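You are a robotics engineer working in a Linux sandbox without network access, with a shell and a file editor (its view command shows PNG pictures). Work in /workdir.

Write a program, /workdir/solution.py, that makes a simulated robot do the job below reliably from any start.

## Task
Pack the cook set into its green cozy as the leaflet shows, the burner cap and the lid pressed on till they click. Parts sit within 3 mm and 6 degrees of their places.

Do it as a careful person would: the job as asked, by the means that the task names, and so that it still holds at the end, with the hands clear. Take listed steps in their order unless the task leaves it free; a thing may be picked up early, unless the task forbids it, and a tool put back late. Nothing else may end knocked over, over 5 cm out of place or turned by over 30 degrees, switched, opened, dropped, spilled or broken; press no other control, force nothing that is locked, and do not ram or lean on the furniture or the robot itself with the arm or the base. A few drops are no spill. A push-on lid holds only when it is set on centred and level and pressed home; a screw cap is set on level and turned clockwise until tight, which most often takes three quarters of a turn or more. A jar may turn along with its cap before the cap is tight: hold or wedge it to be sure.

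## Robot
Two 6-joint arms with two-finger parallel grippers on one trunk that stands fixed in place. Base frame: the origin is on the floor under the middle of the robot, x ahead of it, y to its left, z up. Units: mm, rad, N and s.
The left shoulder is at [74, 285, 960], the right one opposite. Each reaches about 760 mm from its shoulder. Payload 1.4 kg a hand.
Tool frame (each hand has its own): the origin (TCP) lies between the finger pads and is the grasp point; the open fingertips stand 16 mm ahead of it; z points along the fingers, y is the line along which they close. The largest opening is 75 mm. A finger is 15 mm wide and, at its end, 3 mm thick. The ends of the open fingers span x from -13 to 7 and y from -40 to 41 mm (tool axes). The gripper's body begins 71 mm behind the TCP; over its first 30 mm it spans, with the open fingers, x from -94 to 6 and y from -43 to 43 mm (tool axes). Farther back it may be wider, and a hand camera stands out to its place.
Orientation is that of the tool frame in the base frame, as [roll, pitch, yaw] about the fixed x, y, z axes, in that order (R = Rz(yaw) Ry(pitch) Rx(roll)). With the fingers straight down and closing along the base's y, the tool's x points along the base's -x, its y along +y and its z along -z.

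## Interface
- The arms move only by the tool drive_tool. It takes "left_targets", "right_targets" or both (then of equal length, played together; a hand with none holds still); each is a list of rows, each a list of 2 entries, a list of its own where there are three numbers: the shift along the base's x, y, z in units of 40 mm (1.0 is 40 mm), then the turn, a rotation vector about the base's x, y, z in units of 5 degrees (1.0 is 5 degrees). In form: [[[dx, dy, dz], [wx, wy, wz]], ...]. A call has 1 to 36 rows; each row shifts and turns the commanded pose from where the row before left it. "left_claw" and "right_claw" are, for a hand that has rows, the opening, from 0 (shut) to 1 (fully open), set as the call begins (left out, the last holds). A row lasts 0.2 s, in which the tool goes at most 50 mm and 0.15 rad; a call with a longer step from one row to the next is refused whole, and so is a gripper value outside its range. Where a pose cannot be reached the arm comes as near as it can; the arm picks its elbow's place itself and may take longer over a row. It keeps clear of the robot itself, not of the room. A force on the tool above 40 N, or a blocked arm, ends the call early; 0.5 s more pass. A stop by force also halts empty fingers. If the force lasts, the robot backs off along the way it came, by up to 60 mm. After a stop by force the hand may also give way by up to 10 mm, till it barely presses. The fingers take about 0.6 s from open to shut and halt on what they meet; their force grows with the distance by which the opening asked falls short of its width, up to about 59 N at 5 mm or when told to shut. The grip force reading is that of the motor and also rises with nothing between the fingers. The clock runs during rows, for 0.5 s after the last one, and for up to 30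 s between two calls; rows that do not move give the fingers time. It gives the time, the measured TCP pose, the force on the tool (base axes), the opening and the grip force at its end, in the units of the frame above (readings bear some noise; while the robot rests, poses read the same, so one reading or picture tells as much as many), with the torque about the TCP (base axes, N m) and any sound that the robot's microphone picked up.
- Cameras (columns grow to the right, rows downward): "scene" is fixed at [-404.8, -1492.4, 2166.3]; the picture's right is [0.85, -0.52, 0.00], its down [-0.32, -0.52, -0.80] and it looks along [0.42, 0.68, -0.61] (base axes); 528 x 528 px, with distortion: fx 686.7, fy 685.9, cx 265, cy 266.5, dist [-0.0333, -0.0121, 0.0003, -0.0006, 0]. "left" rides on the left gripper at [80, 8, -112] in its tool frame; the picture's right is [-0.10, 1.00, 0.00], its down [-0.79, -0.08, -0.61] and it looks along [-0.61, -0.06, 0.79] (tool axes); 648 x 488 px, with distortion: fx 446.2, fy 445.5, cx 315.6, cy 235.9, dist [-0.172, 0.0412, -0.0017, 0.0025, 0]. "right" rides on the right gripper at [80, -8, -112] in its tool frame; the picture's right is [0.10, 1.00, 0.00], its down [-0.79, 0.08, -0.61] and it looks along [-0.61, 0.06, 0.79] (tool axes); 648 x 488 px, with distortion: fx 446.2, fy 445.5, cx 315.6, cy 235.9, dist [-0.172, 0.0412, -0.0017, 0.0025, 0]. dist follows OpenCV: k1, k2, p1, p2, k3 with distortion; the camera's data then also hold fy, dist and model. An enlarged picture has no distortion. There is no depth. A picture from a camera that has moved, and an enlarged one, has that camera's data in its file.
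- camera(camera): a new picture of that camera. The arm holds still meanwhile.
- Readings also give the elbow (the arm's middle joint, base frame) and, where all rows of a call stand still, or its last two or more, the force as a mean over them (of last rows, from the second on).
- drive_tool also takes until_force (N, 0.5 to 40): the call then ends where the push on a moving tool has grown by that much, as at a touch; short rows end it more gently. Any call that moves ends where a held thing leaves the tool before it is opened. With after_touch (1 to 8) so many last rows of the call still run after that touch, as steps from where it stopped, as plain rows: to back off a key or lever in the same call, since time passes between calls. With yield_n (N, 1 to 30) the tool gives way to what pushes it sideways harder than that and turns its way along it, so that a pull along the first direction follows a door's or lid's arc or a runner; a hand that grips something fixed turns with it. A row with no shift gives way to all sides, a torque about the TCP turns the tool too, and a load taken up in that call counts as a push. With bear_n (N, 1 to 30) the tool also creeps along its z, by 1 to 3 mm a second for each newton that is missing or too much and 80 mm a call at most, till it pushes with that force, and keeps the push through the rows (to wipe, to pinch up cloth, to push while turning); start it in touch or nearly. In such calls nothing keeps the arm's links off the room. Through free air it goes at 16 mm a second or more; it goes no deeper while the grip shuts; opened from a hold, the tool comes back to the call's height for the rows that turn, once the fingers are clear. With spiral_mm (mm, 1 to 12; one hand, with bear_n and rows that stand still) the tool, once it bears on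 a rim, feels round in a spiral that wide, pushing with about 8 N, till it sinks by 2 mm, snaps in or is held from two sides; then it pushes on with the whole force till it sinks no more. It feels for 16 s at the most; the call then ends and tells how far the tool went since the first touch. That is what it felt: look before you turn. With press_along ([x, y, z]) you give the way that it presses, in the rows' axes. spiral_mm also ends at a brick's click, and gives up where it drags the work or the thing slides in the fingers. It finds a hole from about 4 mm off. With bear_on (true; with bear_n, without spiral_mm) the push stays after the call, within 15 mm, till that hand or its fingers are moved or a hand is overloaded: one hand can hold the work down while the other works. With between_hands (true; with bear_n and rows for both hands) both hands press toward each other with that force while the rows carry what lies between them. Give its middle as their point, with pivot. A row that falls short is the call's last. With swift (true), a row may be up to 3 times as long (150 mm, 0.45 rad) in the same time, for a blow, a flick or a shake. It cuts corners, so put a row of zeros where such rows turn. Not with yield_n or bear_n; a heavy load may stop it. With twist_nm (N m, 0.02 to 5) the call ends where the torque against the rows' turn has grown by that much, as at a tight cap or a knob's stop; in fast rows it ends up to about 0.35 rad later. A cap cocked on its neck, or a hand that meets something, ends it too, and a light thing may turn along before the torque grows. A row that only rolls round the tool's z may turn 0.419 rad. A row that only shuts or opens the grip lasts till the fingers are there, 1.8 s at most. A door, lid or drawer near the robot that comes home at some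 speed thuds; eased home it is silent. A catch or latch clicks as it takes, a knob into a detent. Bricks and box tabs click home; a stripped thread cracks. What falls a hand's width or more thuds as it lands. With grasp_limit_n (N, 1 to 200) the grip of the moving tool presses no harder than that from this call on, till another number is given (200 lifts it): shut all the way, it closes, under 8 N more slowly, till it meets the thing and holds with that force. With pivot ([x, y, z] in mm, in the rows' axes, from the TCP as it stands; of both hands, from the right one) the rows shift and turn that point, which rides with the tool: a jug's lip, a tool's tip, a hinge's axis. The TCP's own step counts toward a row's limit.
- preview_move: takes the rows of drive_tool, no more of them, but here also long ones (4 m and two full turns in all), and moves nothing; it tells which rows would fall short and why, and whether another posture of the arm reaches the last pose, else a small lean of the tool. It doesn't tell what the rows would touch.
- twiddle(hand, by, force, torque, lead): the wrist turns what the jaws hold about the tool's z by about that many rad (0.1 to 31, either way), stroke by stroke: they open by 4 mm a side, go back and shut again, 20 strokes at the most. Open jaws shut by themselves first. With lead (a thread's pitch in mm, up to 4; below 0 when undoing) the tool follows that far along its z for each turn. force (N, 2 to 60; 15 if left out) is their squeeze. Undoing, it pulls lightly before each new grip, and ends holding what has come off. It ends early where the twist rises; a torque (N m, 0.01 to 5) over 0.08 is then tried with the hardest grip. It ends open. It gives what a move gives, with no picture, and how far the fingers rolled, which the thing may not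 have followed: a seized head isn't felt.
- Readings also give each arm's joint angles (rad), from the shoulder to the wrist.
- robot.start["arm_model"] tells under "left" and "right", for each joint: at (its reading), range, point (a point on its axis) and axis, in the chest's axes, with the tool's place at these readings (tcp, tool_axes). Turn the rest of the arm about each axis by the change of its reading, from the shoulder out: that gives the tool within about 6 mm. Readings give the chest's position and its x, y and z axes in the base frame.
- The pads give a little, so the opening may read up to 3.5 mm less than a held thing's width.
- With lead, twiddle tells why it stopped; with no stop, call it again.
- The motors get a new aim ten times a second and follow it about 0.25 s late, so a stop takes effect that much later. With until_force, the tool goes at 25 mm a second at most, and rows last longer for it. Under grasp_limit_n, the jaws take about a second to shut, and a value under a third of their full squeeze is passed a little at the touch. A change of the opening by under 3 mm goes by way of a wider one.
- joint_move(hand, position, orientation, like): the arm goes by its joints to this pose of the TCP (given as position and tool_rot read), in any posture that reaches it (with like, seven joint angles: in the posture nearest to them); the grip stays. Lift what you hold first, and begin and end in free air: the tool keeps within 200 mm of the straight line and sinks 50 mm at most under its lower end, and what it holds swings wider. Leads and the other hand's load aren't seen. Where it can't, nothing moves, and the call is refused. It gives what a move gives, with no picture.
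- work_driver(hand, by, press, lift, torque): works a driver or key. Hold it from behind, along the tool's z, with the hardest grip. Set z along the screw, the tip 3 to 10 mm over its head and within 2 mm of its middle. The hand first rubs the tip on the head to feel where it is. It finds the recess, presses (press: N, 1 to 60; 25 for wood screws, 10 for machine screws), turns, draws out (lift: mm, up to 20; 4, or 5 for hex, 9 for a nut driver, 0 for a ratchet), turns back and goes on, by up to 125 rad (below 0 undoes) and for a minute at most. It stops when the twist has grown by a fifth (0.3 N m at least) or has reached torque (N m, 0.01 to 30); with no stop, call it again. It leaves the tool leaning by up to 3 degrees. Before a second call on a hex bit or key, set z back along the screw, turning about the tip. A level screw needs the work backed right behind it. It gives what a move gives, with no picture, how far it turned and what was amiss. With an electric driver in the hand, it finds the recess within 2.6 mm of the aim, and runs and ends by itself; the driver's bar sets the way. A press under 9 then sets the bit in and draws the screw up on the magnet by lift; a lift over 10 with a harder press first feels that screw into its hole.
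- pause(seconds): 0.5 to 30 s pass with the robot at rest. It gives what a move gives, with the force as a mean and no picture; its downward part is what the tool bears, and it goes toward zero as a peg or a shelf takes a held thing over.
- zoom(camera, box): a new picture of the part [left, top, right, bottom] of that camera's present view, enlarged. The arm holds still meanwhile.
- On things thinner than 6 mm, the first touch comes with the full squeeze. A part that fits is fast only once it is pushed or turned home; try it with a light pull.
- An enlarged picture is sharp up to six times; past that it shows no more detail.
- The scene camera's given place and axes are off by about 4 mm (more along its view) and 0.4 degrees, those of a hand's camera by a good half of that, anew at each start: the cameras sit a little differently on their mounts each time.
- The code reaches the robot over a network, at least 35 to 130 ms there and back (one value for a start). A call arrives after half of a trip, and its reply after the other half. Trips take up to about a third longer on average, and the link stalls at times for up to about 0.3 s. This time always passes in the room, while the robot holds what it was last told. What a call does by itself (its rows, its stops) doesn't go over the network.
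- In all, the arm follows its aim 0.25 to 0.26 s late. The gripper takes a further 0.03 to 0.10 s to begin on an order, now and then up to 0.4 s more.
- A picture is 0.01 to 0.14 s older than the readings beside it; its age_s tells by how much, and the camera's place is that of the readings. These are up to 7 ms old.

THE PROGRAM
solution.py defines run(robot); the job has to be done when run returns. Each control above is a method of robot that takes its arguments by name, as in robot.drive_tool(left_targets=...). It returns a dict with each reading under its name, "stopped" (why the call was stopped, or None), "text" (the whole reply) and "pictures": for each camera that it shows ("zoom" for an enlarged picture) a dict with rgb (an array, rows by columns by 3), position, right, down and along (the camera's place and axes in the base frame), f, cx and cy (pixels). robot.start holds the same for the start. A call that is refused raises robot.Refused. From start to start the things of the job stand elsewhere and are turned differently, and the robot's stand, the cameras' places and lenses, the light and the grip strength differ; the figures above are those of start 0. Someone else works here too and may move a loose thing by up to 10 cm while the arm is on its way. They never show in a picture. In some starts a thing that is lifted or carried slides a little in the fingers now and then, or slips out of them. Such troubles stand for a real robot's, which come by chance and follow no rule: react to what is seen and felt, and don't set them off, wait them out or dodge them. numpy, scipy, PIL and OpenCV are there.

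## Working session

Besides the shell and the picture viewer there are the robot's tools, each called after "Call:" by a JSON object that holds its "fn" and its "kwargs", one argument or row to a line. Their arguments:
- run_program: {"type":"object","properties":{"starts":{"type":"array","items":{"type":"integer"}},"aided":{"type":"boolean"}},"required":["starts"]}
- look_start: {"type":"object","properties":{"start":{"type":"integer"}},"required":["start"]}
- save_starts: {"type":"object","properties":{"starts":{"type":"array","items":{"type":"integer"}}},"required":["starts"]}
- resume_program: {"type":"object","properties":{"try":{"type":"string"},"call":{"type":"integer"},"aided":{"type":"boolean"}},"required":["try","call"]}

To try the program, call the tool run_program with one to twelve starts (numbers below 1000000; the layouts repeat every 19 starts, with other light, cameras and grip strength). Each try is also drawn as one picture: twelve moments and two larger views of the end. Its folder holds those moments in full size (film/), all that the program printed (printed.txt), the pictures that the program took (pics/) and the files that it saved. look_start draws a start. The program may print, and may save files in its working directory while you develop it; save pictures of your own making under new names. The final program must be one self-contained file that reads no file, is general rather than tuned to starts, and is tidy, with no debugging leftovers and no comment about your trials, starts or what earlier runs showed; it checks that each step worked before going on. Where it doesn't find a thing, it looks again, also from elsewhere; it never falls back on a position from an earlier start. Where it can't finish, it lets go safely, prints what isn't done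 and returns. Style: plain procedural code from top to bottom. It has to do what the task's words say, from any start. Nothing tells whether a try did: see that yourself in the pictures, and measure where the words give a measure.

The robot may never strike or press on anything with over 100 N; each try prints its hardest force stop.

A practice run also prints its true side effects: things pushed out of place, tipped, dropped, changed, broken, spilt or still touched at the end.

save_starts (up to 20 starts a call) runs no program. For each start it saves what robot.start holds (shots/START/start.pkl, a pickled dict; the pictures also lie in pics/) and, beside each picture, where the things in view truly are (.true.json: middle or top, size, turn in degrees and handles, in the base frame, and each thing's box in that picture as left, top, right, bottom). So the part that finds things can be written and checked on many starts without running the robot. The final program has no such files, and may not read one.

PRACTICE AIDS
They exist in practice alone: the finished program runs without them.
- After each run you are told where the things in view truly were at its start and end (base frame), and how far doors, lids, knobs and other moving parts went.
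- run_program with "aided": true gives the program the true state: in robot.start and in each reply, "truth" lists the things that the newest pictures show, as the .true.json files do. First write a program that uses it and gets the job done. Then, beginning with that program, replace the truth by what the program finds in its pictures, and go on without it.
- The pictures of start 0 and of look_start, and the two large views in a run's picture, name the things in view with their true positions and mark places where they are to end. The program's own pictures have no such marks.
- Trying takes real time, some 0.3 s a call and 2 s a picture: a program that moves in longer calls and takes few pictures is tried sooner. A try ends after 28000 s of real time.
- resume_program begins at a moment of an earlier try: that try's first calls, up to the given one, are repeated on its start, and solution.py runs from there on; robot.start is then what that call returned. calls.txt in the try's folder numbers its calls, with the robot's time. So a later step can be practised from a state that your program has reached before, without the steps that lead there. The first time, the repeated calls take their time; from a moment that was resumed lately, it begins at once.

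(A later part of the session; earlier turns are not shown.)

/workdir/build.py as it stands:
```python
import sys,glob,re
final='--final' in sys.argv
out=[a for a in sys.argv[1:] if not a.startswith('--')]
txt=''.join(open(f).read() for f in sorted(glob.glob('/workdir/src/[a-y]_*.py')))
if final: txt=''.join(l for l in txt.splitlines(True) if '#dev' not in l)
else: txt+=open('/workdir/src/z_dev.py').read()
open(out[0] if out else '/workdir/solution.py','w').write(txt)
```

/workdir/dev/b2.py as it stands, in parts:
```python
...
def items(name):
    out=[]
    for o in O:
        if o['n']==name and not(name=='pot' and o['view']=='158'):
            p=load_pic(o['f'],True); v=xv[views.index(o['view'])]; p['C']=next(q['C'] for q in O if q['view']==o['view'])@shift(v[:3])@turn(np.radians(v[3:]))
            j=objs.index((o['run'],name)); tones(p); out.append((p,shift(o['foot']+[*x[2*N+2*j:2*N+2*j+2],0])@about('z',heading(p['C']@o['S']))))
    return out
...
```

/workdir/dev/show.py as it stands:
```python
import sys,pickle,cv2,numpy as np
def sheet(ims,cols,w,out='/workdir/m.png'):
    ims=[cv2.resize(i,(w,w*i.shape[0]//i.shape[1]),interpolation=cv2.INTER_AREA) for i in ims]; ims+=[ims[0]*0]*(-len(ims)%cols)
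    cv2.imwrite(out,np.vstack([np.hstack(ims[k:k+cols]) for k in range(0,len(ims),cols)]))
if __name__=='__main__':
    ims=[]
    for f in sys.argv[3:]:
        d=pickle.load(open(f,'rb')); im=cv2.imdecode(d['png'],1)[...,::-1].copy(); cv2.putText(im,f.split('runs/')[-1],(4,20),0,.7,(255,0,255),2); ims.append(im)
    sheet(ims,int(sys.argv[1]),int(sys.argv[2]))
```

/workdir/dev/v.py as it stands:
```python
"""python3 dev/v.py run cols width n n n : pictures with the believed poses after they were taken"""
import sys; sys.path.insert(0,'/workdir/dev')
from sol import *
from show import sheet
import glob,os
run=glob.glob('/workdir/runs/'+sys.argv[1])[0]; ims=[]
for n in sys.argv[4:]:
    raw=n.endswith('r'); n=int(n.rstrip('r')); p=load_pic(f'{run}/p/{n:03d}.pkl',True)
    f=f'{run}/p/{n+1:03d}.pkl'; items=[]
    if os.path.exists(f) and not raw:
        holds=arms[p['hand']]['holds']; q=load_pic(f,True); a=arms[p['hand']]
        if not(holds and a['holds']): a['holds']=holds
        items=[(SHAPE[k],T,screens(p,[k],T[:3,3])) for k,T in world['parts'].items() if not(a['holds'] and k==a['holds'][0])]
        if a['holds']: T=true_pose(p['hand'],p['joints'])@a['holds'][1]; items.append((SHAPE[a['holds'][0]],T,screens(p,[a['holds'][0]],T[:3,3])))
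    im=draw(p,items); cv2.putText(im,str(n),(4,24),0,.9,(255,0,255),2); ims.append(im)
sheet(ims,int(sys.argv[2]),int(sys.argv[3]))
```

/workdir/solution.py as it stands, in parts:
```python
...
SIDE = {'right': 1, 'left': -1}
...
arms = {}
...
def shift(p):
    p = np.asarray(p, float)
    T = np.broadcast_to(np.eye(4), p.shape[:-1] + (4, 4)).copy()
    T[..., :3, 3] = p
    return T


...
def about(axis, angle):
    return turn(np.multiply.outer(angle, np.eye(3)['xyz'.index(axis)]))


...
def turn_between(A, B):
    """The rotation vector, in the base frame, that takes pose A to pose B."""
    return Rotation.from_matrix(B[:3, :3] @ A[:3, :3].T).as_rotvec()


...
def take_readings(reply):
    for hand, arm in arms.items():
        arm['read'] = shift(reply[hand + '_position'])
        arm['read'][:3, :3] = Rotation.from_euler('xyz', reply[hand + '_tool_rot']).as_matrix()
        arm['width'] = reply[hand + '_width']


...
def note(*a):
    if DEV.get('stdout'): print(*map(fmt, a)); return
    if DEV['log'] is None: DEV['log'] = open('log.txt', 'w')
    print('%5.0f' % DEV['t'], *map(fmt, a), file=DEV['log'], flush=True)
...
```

Call:
{"fn": "run_program", "kwargs": {
  "starts": [4,10,6,0,1,2,3,5],
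  "aided": true
}}

```text
start 4: the program ran to its end; ended at 709 s after 345 calls; force stops 0; side effects: none; picture: runs/022_start4/film.png
truly, at the start (base frame, mm): wide camp pot middle [333.0, 342.0, 782.0], turned -99.0 degrees; orange caddy middle [330.0, -61.0, 775.0], turned 78.0 degrees; brass spirit burner middle [460.0, 14.0, 768.0], turned -177.0 degrees; small fuel flask middle [537.0, -89.0, 774.0], turned 68.0 degrees; blue fuel measure middle [488.0, -217.0, 770.0], turned -147.0 degrees; yellow match case middle [559.0, 90.0, 774.0], turned 101.0 degrees; black burner cap middle [295.0, 80.0, 756.0], turned 134.0 degrees; wide camp pot lid middle [528.0, 448.0, 761.0], turned 74.0 degrees; green pot cozy middle [454.0, 130.0, 767.0], turned -90.0 degrees; cook set board middle [429.0, 130.0, 744.0], turned -90.0 degrees; cook set leaflet middle [700.0, 120.0, 873.0], turned -93.0 degrees
truly, at the end (base frame, mm): wide camp pot middle [457.0, 129.0, 787.0], turned 166.0 degrees; orange caddy middle [458.0, 128.0, 783.0], turned -88.0 degrees; brass spirit burner middle [457.0, 163.0, 780.0], turned 179.0 degrees; yellow match case middle [417.0, 117.0, 787.0], turned 163.0 degrees; wide camp pot lid middle [457.0, 129.0, 827.0], turned 26.0 degrees; cook set board middle [429.0, 130.0, 744.0], turned -90.0 degrees; green pot cozy middle [456.0, 129.0, 767.0], turned -90.0 degrees; teal pack towel middle [465.0, -612.0, 761.0]
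The cook set is packed.

start 10: the program ran to its end; ended at 685 s after 344 calls; force stops 0; side effects: none; picture: runs/022_start10/film.png
truly, at the start (base frame, mm): wide camp pot middle [431.0, 398.0, 782.0], turned -105.0 degrees; orange caddy middle [369.0, -104.0, 775.0], turned 104.0 degrees; brass spirit burner middle [599.0, -153.0, 768.0], turned 138.0 degrees; small fuel flask middle [581.0, -266.0, 774.0], turned 59.0 degrees; blue fuel measure middle [377.0, 92.0, 770.0], turned 175.0 degrees; yellow match case middle [494.0, -275.0, 774.0], turned 134.0 degrees; black burner cap middle [366.0, -257.0, 756.0], turned -177.0 degrees; wide camp pot lid middle [645.0, 409.0, 759.0], turned 130.0 degrees; cook set board middle [479.0, 80.0, 744.0], turned -90.0 degrees; green pot cozy middle [504.0, 80.0, 767.0], turned -90.0 degrees
truly, at the end (base frame, mm): wide camp pot middle [506.0, 81.0, 787.0], turned -136.0 degrees; orange caddy middle [508.0, 82.0, 783.0], turned -90.0 degrees; brass spirit burner middle [508.0, 117.0, 780.0], turned -161.0 degrees; yellow match case middle [466.0, 72.0, 787.0], turned 151.0 degrees; black burner cap middle [508.0, 117.0, 798.0], turned -61.0 degrees; wide camp pot lid middle [506.0, 81.0, 827.0], turned 104.0 degrees; cook set board middle [479.0, 80.0, 744.0], turned -90.0 degrees; green pot cozy middle [505.0, 80.0, 767.0], turned -90.0 degrees; teal pack towel middle [515.0, -662.0, 761.0]
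The cook set is packed.

start 6: the program ran to its end; ended at 622 s after 309 calls; force stops 0; side effects: none; picture: runs/022_start6/film.png
truly, at the start (base frame, mm): wide camp pot middle [374.0, 205.0, 782.0], turned -90.0 degrees; orange caddy middle [383.0, -173.0, 775.0], turned -26.0 degrees; brass spirit burner middle [551.0, -223.0, 768.0], turned 168.0 degrees; small fuel flask middle [258.0, -171.0, 765.0], turned 44.0 degrees; blue fuel measure middle [363.0, -310.0, 770.0], turned -148.0 degrees; yellow match case middle [465.0, -313.0, 774.0], turned 41.0 degrees; black burner cap middle [569.0, -394.0, 747.0], turned 72.0 degrees; wide camp pot lid middle [494.0, 387.0, 761.0], turned 11.0 degrees; cook set board middle [429.0, 30.0, 744.0], turned -90.0 degrees; green pot cozy middle [454.0, 30.0, 767.0], turned -90.0 degrees; teal pack towel middle [465.0, -712.0, 761.0]
truly, at the end (base frame, mm): wide camp pot middle [456.0, 31.0, 787.0], turned -59.0 degrees; orange caddy middle [457.0, 32.0, 783.0], turned -91.0 degrees; brass spirit burner middle [458.0, 68.0, 780.0], turned -115.0 degrees; small fuel flask middle [258.0, -171.0, 765.0], turned 44.0 degrees; blue fuel measure middle [452.0, -12.0, 782.0], turned -65.0 degrees; yellow match case middle [415.0, 23.0, 787.0], turned 58.0 degrees; black burner cap middle [458.0, 68.0, 798.0], turned 148.0 degrees; wide camp pot lid middle [494.0, 387.0, 761.0], turned 11.0 degrees; cook set board middle [429.0, 30.0, 744.0], turned -90.0 degrees; green pot cozy middle [456.0, 31.0, 767.0], turned -90.0 degrees
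Not packed: flask, lid

start 0: the program ran to its end; ended at 890 s after 451 calls; force stops 0; side effects: none; picture: runs/022_start0/film.png
truly, at the start (base frame, mm): wide camp pot middle [474.0, 205.0, 782.0], turned -90.0 degrees; orange caddy middle [411.0, -207.0, 775.0], turned 88.0 degrees; brass spirit burner middle [531.0, -277.0, 768.0], turned -41.0 degrees; small fuel flask middle [414.0, 47.0, 774.0], turned 64.0 degrees; blue fuel measure middle [453.0, -325.0, 770.0], turned 58.0 degrees; yellow match case middle [354.0, -107.0, 751.0], turned -90.0 degrees; black burner cap middle [747.0, -238.0, 747.0], turned 26.0 degrees; wide camp pot lid middle [565.0, 413.0, 761.0], turned -24.0 degrees; cook set board middle [529.0, 30.0, 744.0], turned -90.0 degrees; green pot cozy middle [554.0, 30.0, 767.0], turned -90.0 degrees
truly, at the end (base frame, mm): wide camp pot middle [559.0, 27.0, 787.0], turned -143.0 degrees; orange caddy middle [559.0, 28.0, 783.0], turned -93.0 degrees; brass spirit burner middle [561.0, 63.0, 780.0], turned -5.0 degrees; small fuel flask middle [414.0, 47.0, 774.0], turned 64.0 degrees; blue fuel measure middle [406.0, -170.0, 770.0], turned 66.0 degrees; yellow match case middle [517.0, 20.0, 787.0], turned 84.0 degrees; black burner cap middle [561.0, 63.0, 798.0], turned 75.0 degrees; wide camp pot lid middle [565.0, 413.0, 761.0], turned -24.0 degrees
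Not packed: measure, flask, lid

start 1: the program ran to its end; ended at 657 s after 325 calls; force stops 0; side effects: none; picture: runs/022_start1/film.png
truly, at the start (base frame, mm): wide camp pot middle [324.0, 205.0, 782.0], turned -90.0 degrees; orange caddy middle [311.0, -141.0, 775.0], turned 10.0 degrees; brass spirit burner middle [413.0, -340.0, 768.0], turned 124.0 degrees; small fuel flask middle [292.0, -15.0, 774.0], turned -131.0 degrees; blue fuel measure middle [677.0, -198.0, 761.0], turned -171.0 degrees; yellow match case middle [244.0, -268.0, 774.0], turned -14.0 degrees; black burner cap middle [414.0, -263.0, 756.0], turned 169.0 degrees; wide camp pot lid middle [405.0, 394.0, 761.0], turned 27.0 degrees; green pot cozy middle [404.0, 30.0, 767.0], turned -90.0 degrees; cook set board middle [379.0, 30.0, 744.0], turned -90.0 degrees; cook set leaflet middle [668.0, 114.0, 873.0], turned -85.0 degrees
truly, at the end (base frame, mm): wide camp pot middle [406.0, 30.0, 787.0], turned -49.0 degrees; orange caddy middle [407.0, 30.0, 783.0], turned -90.0 degrees; brass spirit burner middle [408.0, 66.0, 780.0], turned 157.0 degrees; wide camp pot lid middle [406.0, 30.0, 827.0], turned -67.0 degrees; green pot cozy middle [405.0, 30.0, 767.0], turned -90.0 degrees; cook set board middle [379.0, 30.0, 744.0], turned -90.0 degrees
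The cook set is packed.

start 2: the program ran to its end; ended at 597 s after 285 calls; force stops 0; side effects: none; picture: runs/022_start2/film.png
truly, at the start (base frame, mm): wide camp pot middle [399.0, 297.0, 782.0], turned -46.0 degrees; orange caddy middle [421.0, -86.0, 775.0], turned 10.0 degrees; brass spirit burner middle [364.0, 42.0, 768.0], turned -59.0 degrees; small fuel flask middle [660.0, -176.0, 765.0], turned 125.0 degrees; blue fuel measure middle [349.0, -223.0, 770.0], turned 108.0 degrees; yellow match case middle [361.0, -272.0, 774.0], turned -51.0 degrees; black burner cap middle [542.0, -94.0, 756.0], turned 167.0 degrees; wide camp pot lid middle [608.0, 421.0, 760.0], turned 103.0 degrees; cook set board middle [479.0, 80.0, 744.0], turned -90.0 degrees; green pot cozy middle [504.0, 80.0, 767.0], turned -90.0 degrees
truly, at the end (base frame, mm): wide camp pot middle [507.0, 81.0, 787.0], turned -20.0 degrees; orange caddy middle [508.0, 81.0, 783.0], turned -90.0 degrees; brass spirit burner middle [508.0, 117.0, 780.0], turned -37.0 degrees; small fuel flask middle [660.0, -176.0, 765.0], turned 125.0 degrees; blue fuel measure middle [349.0, -223.0, 770.0], turned 108.0 degrees; yellow match case middle [467.0, 71.0, 787.0], turned 23.0 degrees; black burner cap middle [508.0, 117.0, 798.0], turned -103.0 degrees; wide camp pot lid middle [608.0, 421.0, 760.0], turned 104.0 degrees; cook set board middle [479.0, 80.0, 744.0], turned -90.0 degrees; green pot cozy middle [506.0, 81.0, 767.0], turned -90.0 degrees; teal pack towel middle [515.0, -662.0, 761.0]
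Not packed: measure, flask, lid

start 3: the program ran to its end; ended at 853 s after 413 calls; force stops 0; side effects: none; picture: runs/022_start3/film.png
truly, at the start (base frame, mm): wide camp pot middle [377.0, 255.0, 782.0], turned -107.0 degrees; orange caddy middle [434.0, -150.0, 775.0], turned -90.0 degrees; brass spirit burner middle [550.0, -135.0, 768.0], turned 95.0 degrees; small fuel flask middle [451.0, -279.0, 774.0], turned 93.0 degrees; blue fuel measure middle [301.0, -73.0, 761.0], turned -30.0 degrees; yellow match case middle [660.0, -230.0, 751.0], turned -97.0 degrees; black burner cap middle [377.0, 45.0, 756.0], turned -178.0 degrees; wide camp pot lid middle [629.0, 384.0, 758.0], turned 93.0 degrees; cook set board middle [479.0, 30.0, 744.0], turned -90.0 degrees; green pot cozy middle [504.0, 30.0, 767.0], turned -90.0 degrees; teal pack towel middle [515.0, -712.0, 761.0]
truly, at the end (base frame, mm): wide camp pot middle [507.0, 31.0, 787.0], turned -80.0 degrees; orange caddy middle [507.0, 32.0, 783.0], turned -90.0 degrees; yellow match case middle [465.0, 22.0, 787.0], turned -159.0 degrees; black burner cap middle [507.0, 69.0, 798.0], turned 137.0 degrees; wide camp pot lid middle [507.0, 31.0, 827.0], turned 35.0 degrees
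The cook set is packed.

start 5: the program ran to its end; ended at 737 s after 397 calls; force stops 0; side effects: none; picture: runs/022_start5/film.png
truly, at the start (base frame, mm): wide camp pot middle [368.0, 202.0, 782.0], turned -78.0 degrees; orange caddy middle [354.0, -340.0, 775.0], turned 90.0 degrees; brass spirit burner middle [645.0, -228.0, 764.0], turned 172.0 degrees; small fuel flask middle [588.0, -312.0, 774.0], turned -39.0 degrees; blue fuel measure middle [299.0, -276.0, 753.0], turned -79.0 degrees; yellow match case middle [370.0, -17.0, 774.0], turned 92.0 degrees; black burner cap middle [507.0, -313.0, 756.0], turned -168.0 degrees; wide camp pot lid middle [602.0, 352.0, 761.0], turned -58.0 degrees; cook set board middle [479.0, 30.0, 744.0], turned -90.0 degrees; green pot cozy middle [504.0, 30.0, 767.0], turned -90.0 degrees
truly, at the end (base frame, mm): wide camp pot middle [506.0, 29.0, 787.0], turned -35.0 degrees; orange caddy middle [506.0, 31.0, 783.0], turned -90.0 degrees; brass spirit burner middle [505.0, 66.0, 780.0], turned -122.0 degrees; small fuel flask middle [588.0, -312.0, 774.0], turned -39.0 degrees; blue fuel measure middle [299.0, -275.0, 753.0], turned -78.0 degrees; yellow match case middle [464.0, 21.0, 787.0], turned 164.0 degrees; black burner cap middle [505.0, 66.0, 798.0], turned -105.0 degrees; wide camp pot lid middle [602.0, 352.0, 761.0], turned -58.0 degrees; cook set board middle [479.0, 30.0, 744.0], turned -90.0 degrees; green pot cozy middle [506.0, 29.0, 767.0], turned -90.0 degrees
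Not packed: measure, flask, lid
```

```bash
cd /workdir; cat > dev/lg.sh <<'EOF'
#!/bin/bash
# lg.sh run from to : condensed log
awk -v a=${2:-0} -v b=${3:-99999} '$1>=a && $1<=b' /workdir/runs/$1/log.txt | grep -v "held\|settle\|approach\|steer\|lag\|sight\|inspect\|heading\|press \|entered" | cut -c1-130
EOF
chmod +x dev/lg.sh; for s in 6 2 5; do echo "== $s"; grep "calib" runs/022_start$s/log.txt | cut -c1-40; dev/lg.sh 022_start$s 80 200; t=$(grep "seated? match" runs/022_start$s/log.txt | tail -1 | awk '{print $1}'); dev/lg.sh 022_start$s $t; done; echo == 0;  dev/lg.sh 022_start0 330
```

```text
== 6
   76 calib 9 top 749.54 rms 0.51 [0.8 -
   88 confirm pot left 15 0.70 [-3.0 2.1 0.7] tilt 0.5/0 
   94 confirm lid left 16 0.77 [-4.6 7.2 0.3] tilt 0.4/0 
  105 confirm caddy right 17 0.84 [-2.5 3.0 0.3] tilt 0.2/0 yaw -24.5/-26 
  115 confirm burner right 18 0.76 [0.6 4.5 0.4] tilt 0.3/0 
  123 confirm match case right 19 0.71 [1.0 4.8 0.3] tilt 0.3/0 
  130 confirm measure right 20 0.69 [-0.7 4.2 0.8] tilt 0.2/0 
  136 confirm flask right 21 0.74 [-1.8 0.6 1.0] tilt 0.3/0 
  148 confirm cap right 22 0.72 [2.0 6.1 0.1] tilt 0.9/0 
  157 confirm pot left 23 0.70 [-3.0 2.1 0.4] tilt 0.4/0 
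  157 moved? match case 0.80 [109.8 68.3 -19.0] tilt 97.9/0
  168 confirm match case right 25 0.00 no truth 
  168 PLAN pot left True g0 lean 20 cost 0.3 (pick 0.1 put 0.2)
  189   grip width 3.00 off [-1.7 1.0 -0.5]
  498 seated? match case 79 0.70 miss [-0.4 0.3 0.1] 0.59 yaw 104.0 TRUE [0.2 0.3 0.5] t0
  503 confirm measure right 80 0.69 [-0.4 3.8 0.8] tilt 0.2/0 
  503 PLAN measure right True g0 lean 10 cost 1.0 (pick 0.1 put 1.0)
  516   grip width 24.60 off [-0.5 -1.0 -0.5]
  550 seated? measure 88 0.85 miss [-0.2 -0.3 0.9] 0.29 yaw 173.7 TRUE [-0.2 -0.1 0.0] t0
  554 confirm flask right 89 0.75 [-0.9 -0.8 1.0] tilt 0.3/0 
  554 PLAN flask left True g0 lean 40 cost 1.1 (pick 0.6 put 0.5)
  574 confirm flask left 93 0.56 [-2.9 -0.7 3.6] tilt 0.4/0 
  574 PLAN flask left True g0 lean 40 cost 1.1 (pick 0.6 put 0.5)
  585 confirm flask left 96 0.55 [-3.0 -0.6 3.8] tilt 0.5/0 
  585 PLAN flask left True g0 lean 40 cost 1.1 (pick 0.6 put 0.5)
  597 confirm flask left 99 0.56 [-2.8 -0.4 4.0] tilt 0.5/0 
  597 PLAN flask left True g0 lean 40 cost 1.1 (pick 0.6 put 0.5)
  608 confirm flask left 102 0.56 [-2.7 -0.6 4.0] tilt 0.6/0 
  608 PLAN flask left True g0 lean 40 cost 1.1 (pick 0.6 put 0.5)
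== 2
   71 calib 10 top 752.91 rms 0.62 [-0.5
   83 confirm pot left 15 0.74 [-16.8 2.5 2.6] tilt 0.3/0 
   89 confirm lid left 16 0.68 [-16.4 9.2 3.2] tilt 5.9/6 
  100 confirm caddy left 17 0.81 [-7.5 1.1 6.3] tilt 0.3/0 yaw 10.3/10 
  109 confirm burner left 18 0.74 [-9.2 2.5 4.7] tilt 0.3/0 
  120 confirm match case right 19 0.67 [-10.7 4.8 1.7] tilt 0.5/0 
  127 confirm measure right 20 0.74 [-10.8 4.2 2.0] tilt 0.3/0 
  135 confirm flask right 21 0.46 [-11.2 4.7 1.7] tilt 61.5/61 
  146 confirm cap right 22 0.87 [-10.4 7.0 2.7] tilt 1.1/0 
  155 confirm pot left 23 0.75 [-16.7 2.8 2.5] tilt 0.3/0 
  155 PLAN pot left True g0 lean 20 cost 0.3 (pick 0.1 put 0.2)
  174   grip width 2.30 off [-0.8 -0.0 -0.1]
  482 seated? match case 78 0.64 miss [0.0 0.6 0.2] 0.54 yaw 165.3 TRUE [1.0 0.0 0.5] t0
  487 confirm measure right 79 0.71 [-10.1 2.7 2.9] tilt 0.2/0 
  487 PLAN measure left True g1 lean 40 cost 1.2 (pick 1.0 put 0.2)
  512 confirm measure right 83 0.71 [-10.7 4.2 2.4] tilt 0.2/0 
  512 PLAN measure left True g1 lean 40 cost 1.2 (pick 1.0 put 0.2)
  534 confirm measure right 86 0.71 [-10.5 4.2 2.4] tilt 0.3/0 
  534 PLAN measure left True g1 lean 40 cost 1.2 (pick 1.0 put 0.2)
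  555 confirm measure right 89 0.71 [-10.5 4.4 2.7] tilt 0.2/0 
  555 PLAN measure left True g1 lean 40 cost 1.2 (pick 1.0 put 0.2)
  578 confirm measure right 92 0.71 [-10.5 4.3 2.6] tilt 0.2/0 
  578 PLAN measure left True g1 lean 40 cost 1.2 (pick 1.0 put 0.2)
== 5
   71 calib 9 top 748.03 rms 0.55 [0.5 -
   84 confirm pot left 15 0.85 [-6.6 4.6 -1.9] tilt 0.5/0 
   90 confirm lid left 16 0.80 [-8.5 10.1 -2.2] tilt 0.8/0 
  100 confirm caddy right 17 0.79 [-2.0 -0.7 -2.1] tilt 0.7/0 yaw 91.6/90 
  111 confirm burner right 18 0.64 [-2.2 6.0 -3.9] tilt 17.2/17 
  120 confirm match case right 19 0.73 [-3.6 4.0 0.4] tilt 0.4/0 
  127 confirm measure right 20 0.67 [-1.2 -0.4 -1.3] tilt 90.7/91 
  136 confirm flask right 21 0.62 [-1.7 1.7 -2.6] tilt 0.5/0 
  141 confirm flask right 22 0.61 [-1.0 1.8 -2.9] tilt 0.6/0 
  151 confirm cap right 23 0.80 [-1.3 0.9 -3.1] tilt 0.9/0 
  160 confirm pot left 24 0.84 [-6.7 4.2 -2.0] tilt 0.5/0 
  160 PLAN pot left True g0 lean 25 cost 0.4 (pick 0.2 put 0.2)
  180   grip width 2.30 off [0.8 -0.8 0.5]
  565 seated? match case 90 0.69 miss [-1.0 0.0 0.3] 0.55 yaw -90.3 TRUE [0.0 0.0 0.5] t0
  573 confirm measure right 91 0.71 [-1.5 -0.7 -1.6] tilt 89.9/90 
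  573 moved? lid 0.67 [8.8 -139.0 -4.2] tilt 2.5/0
  582 confirm lid left 93 0.84 [-5.8 6.8 -0.7] tilt 0.5/0 
  586 confirm lid left 94 0.79 [-8.3 10.0 -1.9] tilt 0.7/0 
  596 PLAN measure right False g0 lean -65 cost 16.4 (pick 2.8 put 0.7)
  607   grip width 0.00 off [13.8 -7.3 28.4]
  608 LOST measure 0.00
  615 confirm measure right 98 0.69 [-1.2 -0.5 -1.8] tilt 89.8/90 
  622 PLAN measure right False g0 lean -65 cost 16.5 (pick 2.8 put 0.7)
  633   grip width 0.20 off [15.3 -4.0 29.9]
  634 LOST measure 0.20
  641 confirm measure right 103 0.70 [-1.4 -0.7 -1.7] tilt 89.8/90 
  649 PLAN measure right False g0 lean -65 cost 16.5 (pick 2.8 put 0.7)
  660   grip width 0.00 off [13.0 -0.6 33.6]
  661 LOST measure 0.00
  667 confirm measure right 108 0.70 [-1.4 -1.0 -1.3] tilt 89.8/90 
  667 moved? lid 0.62 [9.8 -150.2 -0.6] tilt 0.4/0
  677 confirm lid left 110 0.66 [-6.4 6.1 -0.8] tilt 1.2/0 
  681 confirm lid left 111 0.89 [-8.3 10.3 -1.7] tilt 0.9/0 
  691 PLAN measure right False g0 lean -65 cost 16.5 (pick 2.8 put 0.7)
  702   grip width 0.00 off [14.4 -6.4 27.4]
  704 LOST measure 0.00
  710 confirm measure right 115 0.69 [-1.3 -0.6 -1.9] tilt 89.8/90 
  718 PLAN measure right False g0 lean -65 cost 16.4 (pick 2.8 put 0.7)
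  729   grip width 0.20 off [12.4 -6.8 31.4]
  730 LOST measure 0.20
== 0
  367 seated? caddy 57 0.75 miss [-0.0 0.9 0.2] 0.39 yaw 0.0 TRUE [1.0 0.0 0.1] t0
  371 confirm burner right 58 0.71 [-5.9 -4.3 -2.3] tilt 0.4/0 
  371 PLAN burner right True g1 lean 45 cost 1.7 (pick 1.1 put 0.6)
  386   grip width 42.40 off [-0.7 -1.3 -0.5]
  433 seated? burner 71 0.75 miss [0.2 -1.4 0.7] 0.06 yaw 156.3 TRUE [-0.6 1.0 0.0] t0
  437 confirm cap right 72 0.80 [-4.5 -7.4 -4.2] tilt 0.5/0 
  437 PLAN cap right True g1 lean 50 cost 5.3 (pick 3.3 put 2.0)
  450   grip width 43.90 off [0.2 0.5 0.7]
  480 REPLY right None {'heard': 'snap'}
  493 seated? cap 81 0.68 miss [-0.6 0.4 0.6] 0.36 yaw -12.2 TRUE [0.0 0.0 0.2] t0
  497 confirm match case right 82 0.71 [-4.7 1.8 -2.1] tilt 90.0/90 
  507 PLAN match case left False g0 lean -40 cost 8.5 (pick 2.3 put 0.2)
  520   grip width 20.70 off [-0.1 -0.3 -0.2]
  550 confirm match case left 89 0.74 [-2.5 0.3 -3.1] tilt 0.6/0 
  550 PLAN match case left True g1 lean 25 cost 0.9 (pick 0.4 put 0.5)
  569   grip width 20.80 off [-0.6 -1.2 -0.6]
  603 seated? match case 99 0.71 miss [-0.5 0.1 0.6] 0.64 yaw 52.1 TRUE [0.5 -0.2 0.5] t0
  611 confirm measure right 100 0.76 [-5.8 -3.1 -2.8] tilt 0.6/0 
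  617 PLAN measure right False g0 lean 15 cost 6.5 (pick 0.1 put 0.0)
  630   grip width 24.70 off [-0.8 -0.5 0.6]
  652 confirm measure right 107 0.34 [-5.0 -0.7 -1.8] tilt 0.3/0 
  667 confirm measure right 109 0.18 [5.2 -1.1 -12.6] tilt 90.2/0 
  690 confirm measure right 114 0.34 [-5.3 0.4 -1.9] tilt 0.4/0 
  717 confirm measure right 119 0.27 [-16.3 1.7 -16.5] tilt 65.4/0 
  794 confirm measure right 132 0.34 [-5.3 0.3 -1.7] tilt 0.4/0 
  798 confirm measure right 133 0.30 [-5.3 0.0 -0.8] tilt 179.5/0 
  884 confirm measure right 146 0.25 [-4.1 0.7 -3.4] tilt 179.6/0 
```

```bash
cd /workdir && awk '$1>=554 && $1<=590' runs/022_start6/log.txt | cut -c1-150; awk '$1>=487 && $1<=515' runs/022_start2/log.txt | cut -c1-150;  awk '$1>=596 && $1<=610' runs/022_start5/log.txt | cut -c1-150; python3 dev/v.py 022_start6 3 640 92r 93 95r; mv m.png m1.png; python3 dev/v.py 022_start2 3 640 82r 83 85r;  mv m.png m2.png; python3 dev/v.py 022_start5 3 640 91 96 97r; mv m.png m3.png; python3 dev/v.py 022_start0 3 640 107r 114r 133r; cat > dev/st.py <<'EOF'
import cv2,sys,numpy as np
ims=[cv2.imread(f) for f in sys.argv[1:]]; w=max(i.shape[1] for i in ims)
cv2.imwrite('/workdir/m.png',np.vstack([np.pad(i,((0,0),(0,w-i.shape[1]),(0,0))) for i in ims]))
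EOF
python3 dev/st.py m1.png m2.png m3.png m.png
```

```text
  554 confirm flask right 89 0.75 [-0.9 -0.8 1.0] tilt 0.3/0 
  554 PLAN flask left True g0 lean 40 cost 1.1 (pick 0.6 put 0.5)
  564 inspect left 91 0.86 TRUE pot-cozy [0.0 0.0] est [0.0 0.0]
  568 REPLY left None {'left hand out of reach, approached as far as the arm can': "row 12 (row 12: the arm would meet the robot's body; short by 10.0
  568   approach 92 0.32 17.74 0.00 moved [3.0 -1.9 -6.3] [-1.8 -2.0 0.1]
  574 confirm flask left 93 0.56 [-2.9 -0.7 3.6] tilt 0.4/0 
  574 PLAN flask left True g0 lean 40 cost 1.1 (pick 0.6 put 0.5)
  579 REPLY left None {'left hand out of reach, approached as far as the arm can': "row 11 (row 11: the arm would meet the robot's body; short by 11.0
  579   approach 95 0.49 17.96 0.00 moved [-6.5 2.9 5.9] [0.1 -0.5 0.0]
  585 confirm flask left 96 0.55 [-3.0 -0.6 3.8] tilt 0.5/0 
  585 PLAN flask left True g0 lean 40 cost 1.1 (pick 0.6 put 0.5)
  590 REPLY left None {'left hand out of reach, approached as far as the arm can': "row 12 (row 12: the arm would meet the robot's body; short by 9.0 
  590   approach 98 0.47 17.64 0.00 moved [-3.6 1.4 1.5] [-0.0 1.8 -0.2]
  487 confirm measure right 79 0.71 [-10.1 2.7 2.9] tilt 0.2/0 
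  487 PLAN measure left True g1 lean 40 cost 1.2 (pick 1.0 put 0.2)
  496 inspect left 81 0.81 TRUE pot-cozy [1.0 0.0] est [0.0 0.0]
  500   approach 82 0.52 18.88 0.29 moved [4.7 -4.1 -0.1] [9.9 4.3 -0.1]
  512 confirm measure right 83 0.71 [-10.7 4.2 2.4] tilt 0.2/0 
  512 PLAN measure left True g1 lean 40 cost 1.2 (pick 1.0 put 0.2)
  596 PLAN measure right False g0 lean -65 cost 16.4 (pick 2.8 put 0.7)
  598   approach 96 0.81 21.23 0.77 moved [0.1 -0.6 -0.9] [-0.2 0.7 -0.4]
  600 REPLY right None {'right hand out of reach, approached as far as the arm can': "row 2 (row 2: the arm would meet the robot's body; short by 3.0 
  600   settle [-1.4 -0.7 -25.6] droop [-0.1 50.0 21.3 -50.0 2.9 1.3]
  600 REPLY right None {'right hand out of reach, approached as far as the arm can': "row 1 (row 1: the arm would meet the robot's body; short by 6.0 
  600   settle [-0.4 -0.5 -24.8] droop [0.3 50.0 32.8 -50.0 4.9 1.8]
  601 REPLY right None {'right hand out of reach, approached as far as the arm can': "row 1 (row 1: the arm would meet the robot's body; short by 8.0 
  601   settle [-0.4 -0.5 -24.7] droop [0.1 50.0 40.8 -50.0 5.5 1.7]
  601   approach 97 0.82 21.05 0.77 moved [0.1 0.3 0.1] [0.0 -0.1 0.0]
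  602 REPLY right None {'right hand out of reach, approached as far as the arm can': "row 2 (row 2: the arm would meet the robot's body; short by 7.0 
  602     lag [-0.9 0.8 35.1]
  603 REPLY right None {'right hand out of reach, approached as far as the arm can': "row 2 (row 2: the arm would meet the robot's body; short by 9.0 
  603     lag [0.2 3.4 33.6]
  604 REPLY right None {'right hand out of reach, approached as far as the arm can': "row 2 (row 2: the arm would meet the robot's body; short by 7.0 
  604     lag [-0.5 5.5 32.3]
  605 REPLY right None {'right hand out of reach, approached as far as the arm can': "row 1 (row 1: the arm would meet the robot's body; short by 4.0 
  607   grip width 0.00 off [13.8 -7.3 28.4]
  608 LOST measure 0.00
```

View /workdir/m.png

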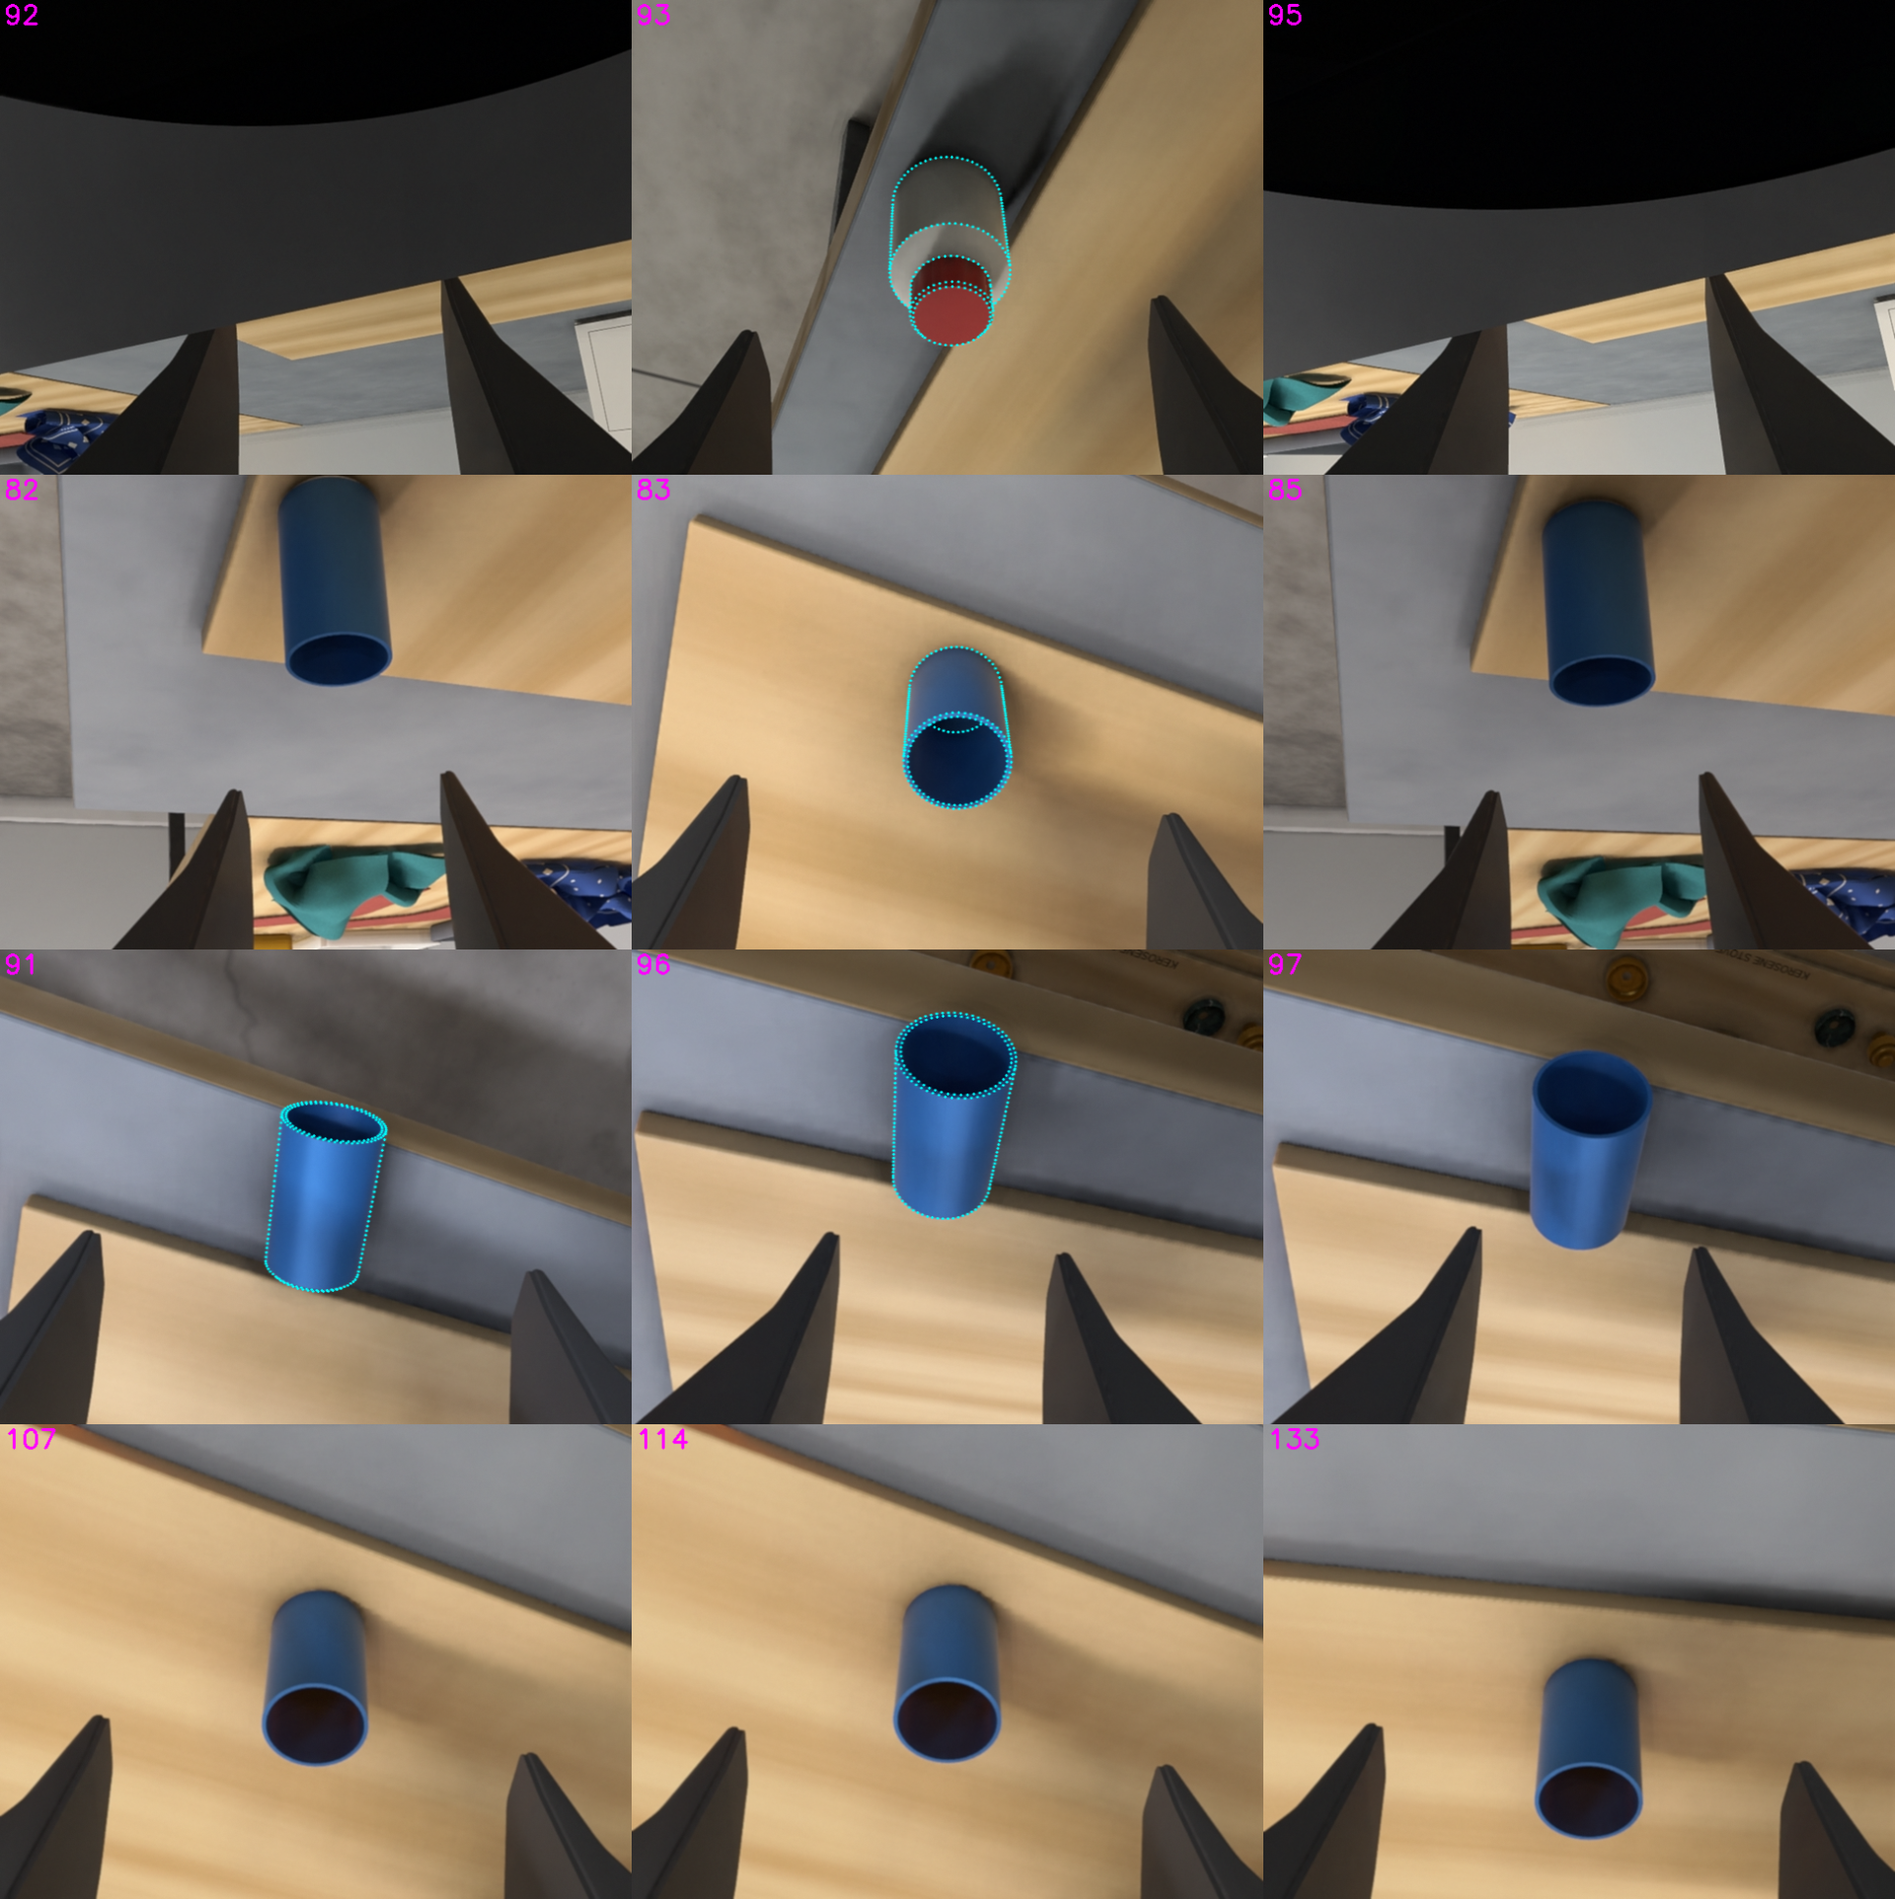

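```bash
cd /workdir && grep -h -A1 "robot's body" runs/022_start6/log.txt | head -2 | cut -c1-900; grep -h "robot's body" runs/022_start5/log.txt | head -1 | cut -c1-900; python3 -c "
import cv2
im=cv2.imread('start0/pics/000_scene.png'); print(im.shape)
f=cv2.imread('runs/022_start6/film.png'); print(f.shape)
cv2.imwrite('m.png',cv2.resize(im,None,fx=1.6,fy=1.6,interpolation=cv2.INTER_CUBIC))"
```

```text
  568 REPLY left None {'left hand out of reach, approached as far as the arm can': "row 12 (row 12: the arm would meet the robot's body; short by 10.0 mm and 0.0 rad)"}
  568   approach 92 0.32 17.74 0.00 moved [3.0 -1.9 -6.3] [-1.8 -2.0 0.1]
  600 REPLY right None {'right hand out of reach, approached as far as the arm can': "row 2 (row 2: the arm would meet the robot's body; short by 3.0 mm and 0.017 rad)"}
(528, 528, 3)
(1000, 1280, 3)
```

View /workdir/runs/022_start6/film.png

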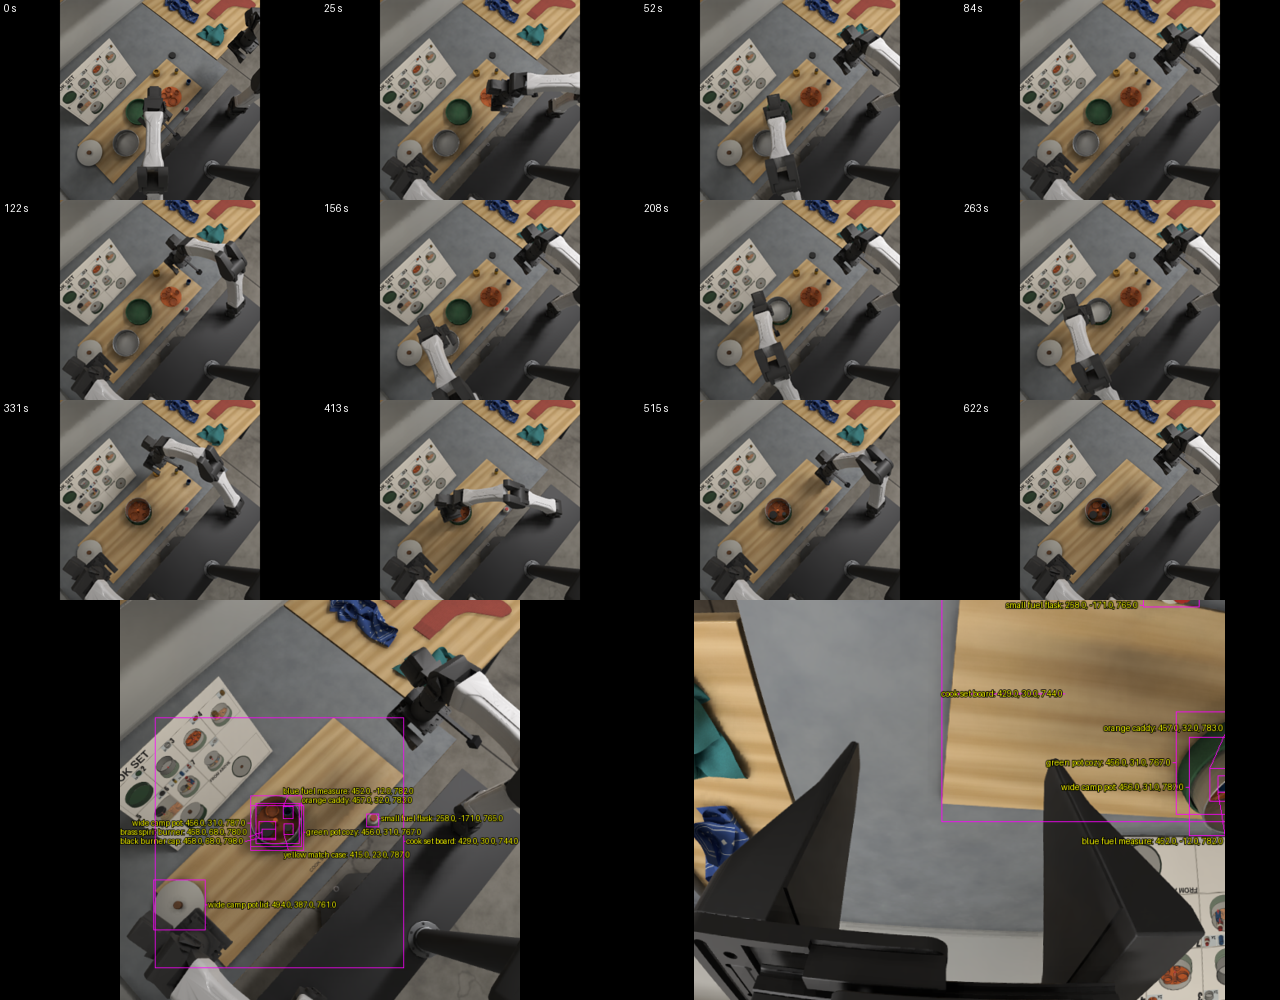

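```bash
cd /workdir && cat > exp.py <<'EOF'

def run(robot):
    for hand in SIDE: arms[hand] = {'calibration': np.zeros(12)}
    take_readings(robot.start)
    print({k: v for k, v in robot.start.items() if k not in ('pictures', 'text', 'arm_model', 'truth') and not k.startswith(('left', 'right'))})
    def preview(hand, poses):
        rows, last = [], arms[hand]['read']
        for T in poses:
            rows.append([((T - last)[:3, 3] / 40).tolist(), (np.degrees(turn_between(last, T)) / 5).tolist()]); last = T
        r = robot.preview_move(**{hand + '_targets': rows})
        return {k: v for k, v in r.items() if k != 'pictures'}
    down = lambda p, lean=0, yaw=0: shift(p) @ about('z', yaw) @ about('y', np.pi - lean)
    for p in ([100, 0, 700], [140, 0, 700], [180, 0, 700], [220, 0, 700], [260, 0, 700]):
        note(p, preview('right', [down([p[0], p[1] - 60, 1000]), down([p[0], p[1] - 60, 700])])['text'])
    for y in (-300, -100):
      for z in (760, 790, 820, 850, 880):
        for lean in (0, 0.5):
            note(y, z, lean, preview('right', [down([400, y, 950], lean), down([400, y, z], lean), down([150, y, z], lean)])['text'])
EOF
python3 build.py && cat exp.py >> solution.py
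```

```text
(no output)
```

Call:
{"fn": "run_program", "kwargs": {
  "starts": [6],
  "aided": true
}}

```text
start 6: the program ran to its end; ended at 4 s after 25 calls; force stops 0; side effects: none; picture: runs/023_start6/film.png
truly, at the start (base frame, mm): wide camp pot middle [374.0, 205.0, 782.0], turned -90.0 degrees; orange caddy middle [383.0, -173.0, 775.0], turned -26.0 degrees; brass spirit burner middle [551.0, -223.0, 768.0], turned 168.0 degrees; small fuel flask middle [258.0, -171.0, 765.0], turned 44.0 degrees; blue fuel measure middle [363.0, -310.0, 770.0], turned -148.0 degrees; yellow match case middle [465.0, -313.0, 774.0], turned 41.0 degrees; black burner cap middle [569.0, -394.0, 747.0], turned 72.0 degrees; wide camp pot lid middle [494.0, 387.0, 761.0], turned 11.0 degrees; cook set board middle [429.0, 30.0, 744.0], turned -90.0 degrees; green pot cozy middle [454.0, 30.0, 767.0], turned -90.0 degrees; teal pack towel middle [465.0, -712.0, 761.0]
truly, at the end (base frame, mm): wide camp pot middle [374.0, 205.0, 782.0], turned -90.0 degrees; orange caddy middle [383.0, -173.0, 775.0], turned -26.0 degrees; brass spirit burner middle [551.0, -223.0, 768.0], turned 168.0 degrees; small fuel flask middle [258.0, -171.0, 765.0], turned 44.0 degrees; blue fuel measure middle [363.0, -310.0, 770.0], turned -148.0 degrees; yellow match case middle [465.0, -313.0, 774.0], turned 41.0 degrees; black burner cap middle [569.0, -394.0, 747.0], turned 72.0 degrees; wide camp pot lid middle [494.0, 387.0, 761.0], turned 11.0 degrees; cook set board middle [429.0, 30.0, 744.0], turned -90.0 degrees; green pot cozy middle [454.0, 30.0, 767.0], turned -90.0 degrees; teal pack towel middle [465.0, -712.0, 761.0]
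{'stopped': None, 't': 0.0, 'chest position': [0.0, -0.1, 960.1], 'chest axes': [[1.0, 0.0, 0.0], [0.0, 1.0, 0.0], [0.0, 0.0, 1.0]]}
```

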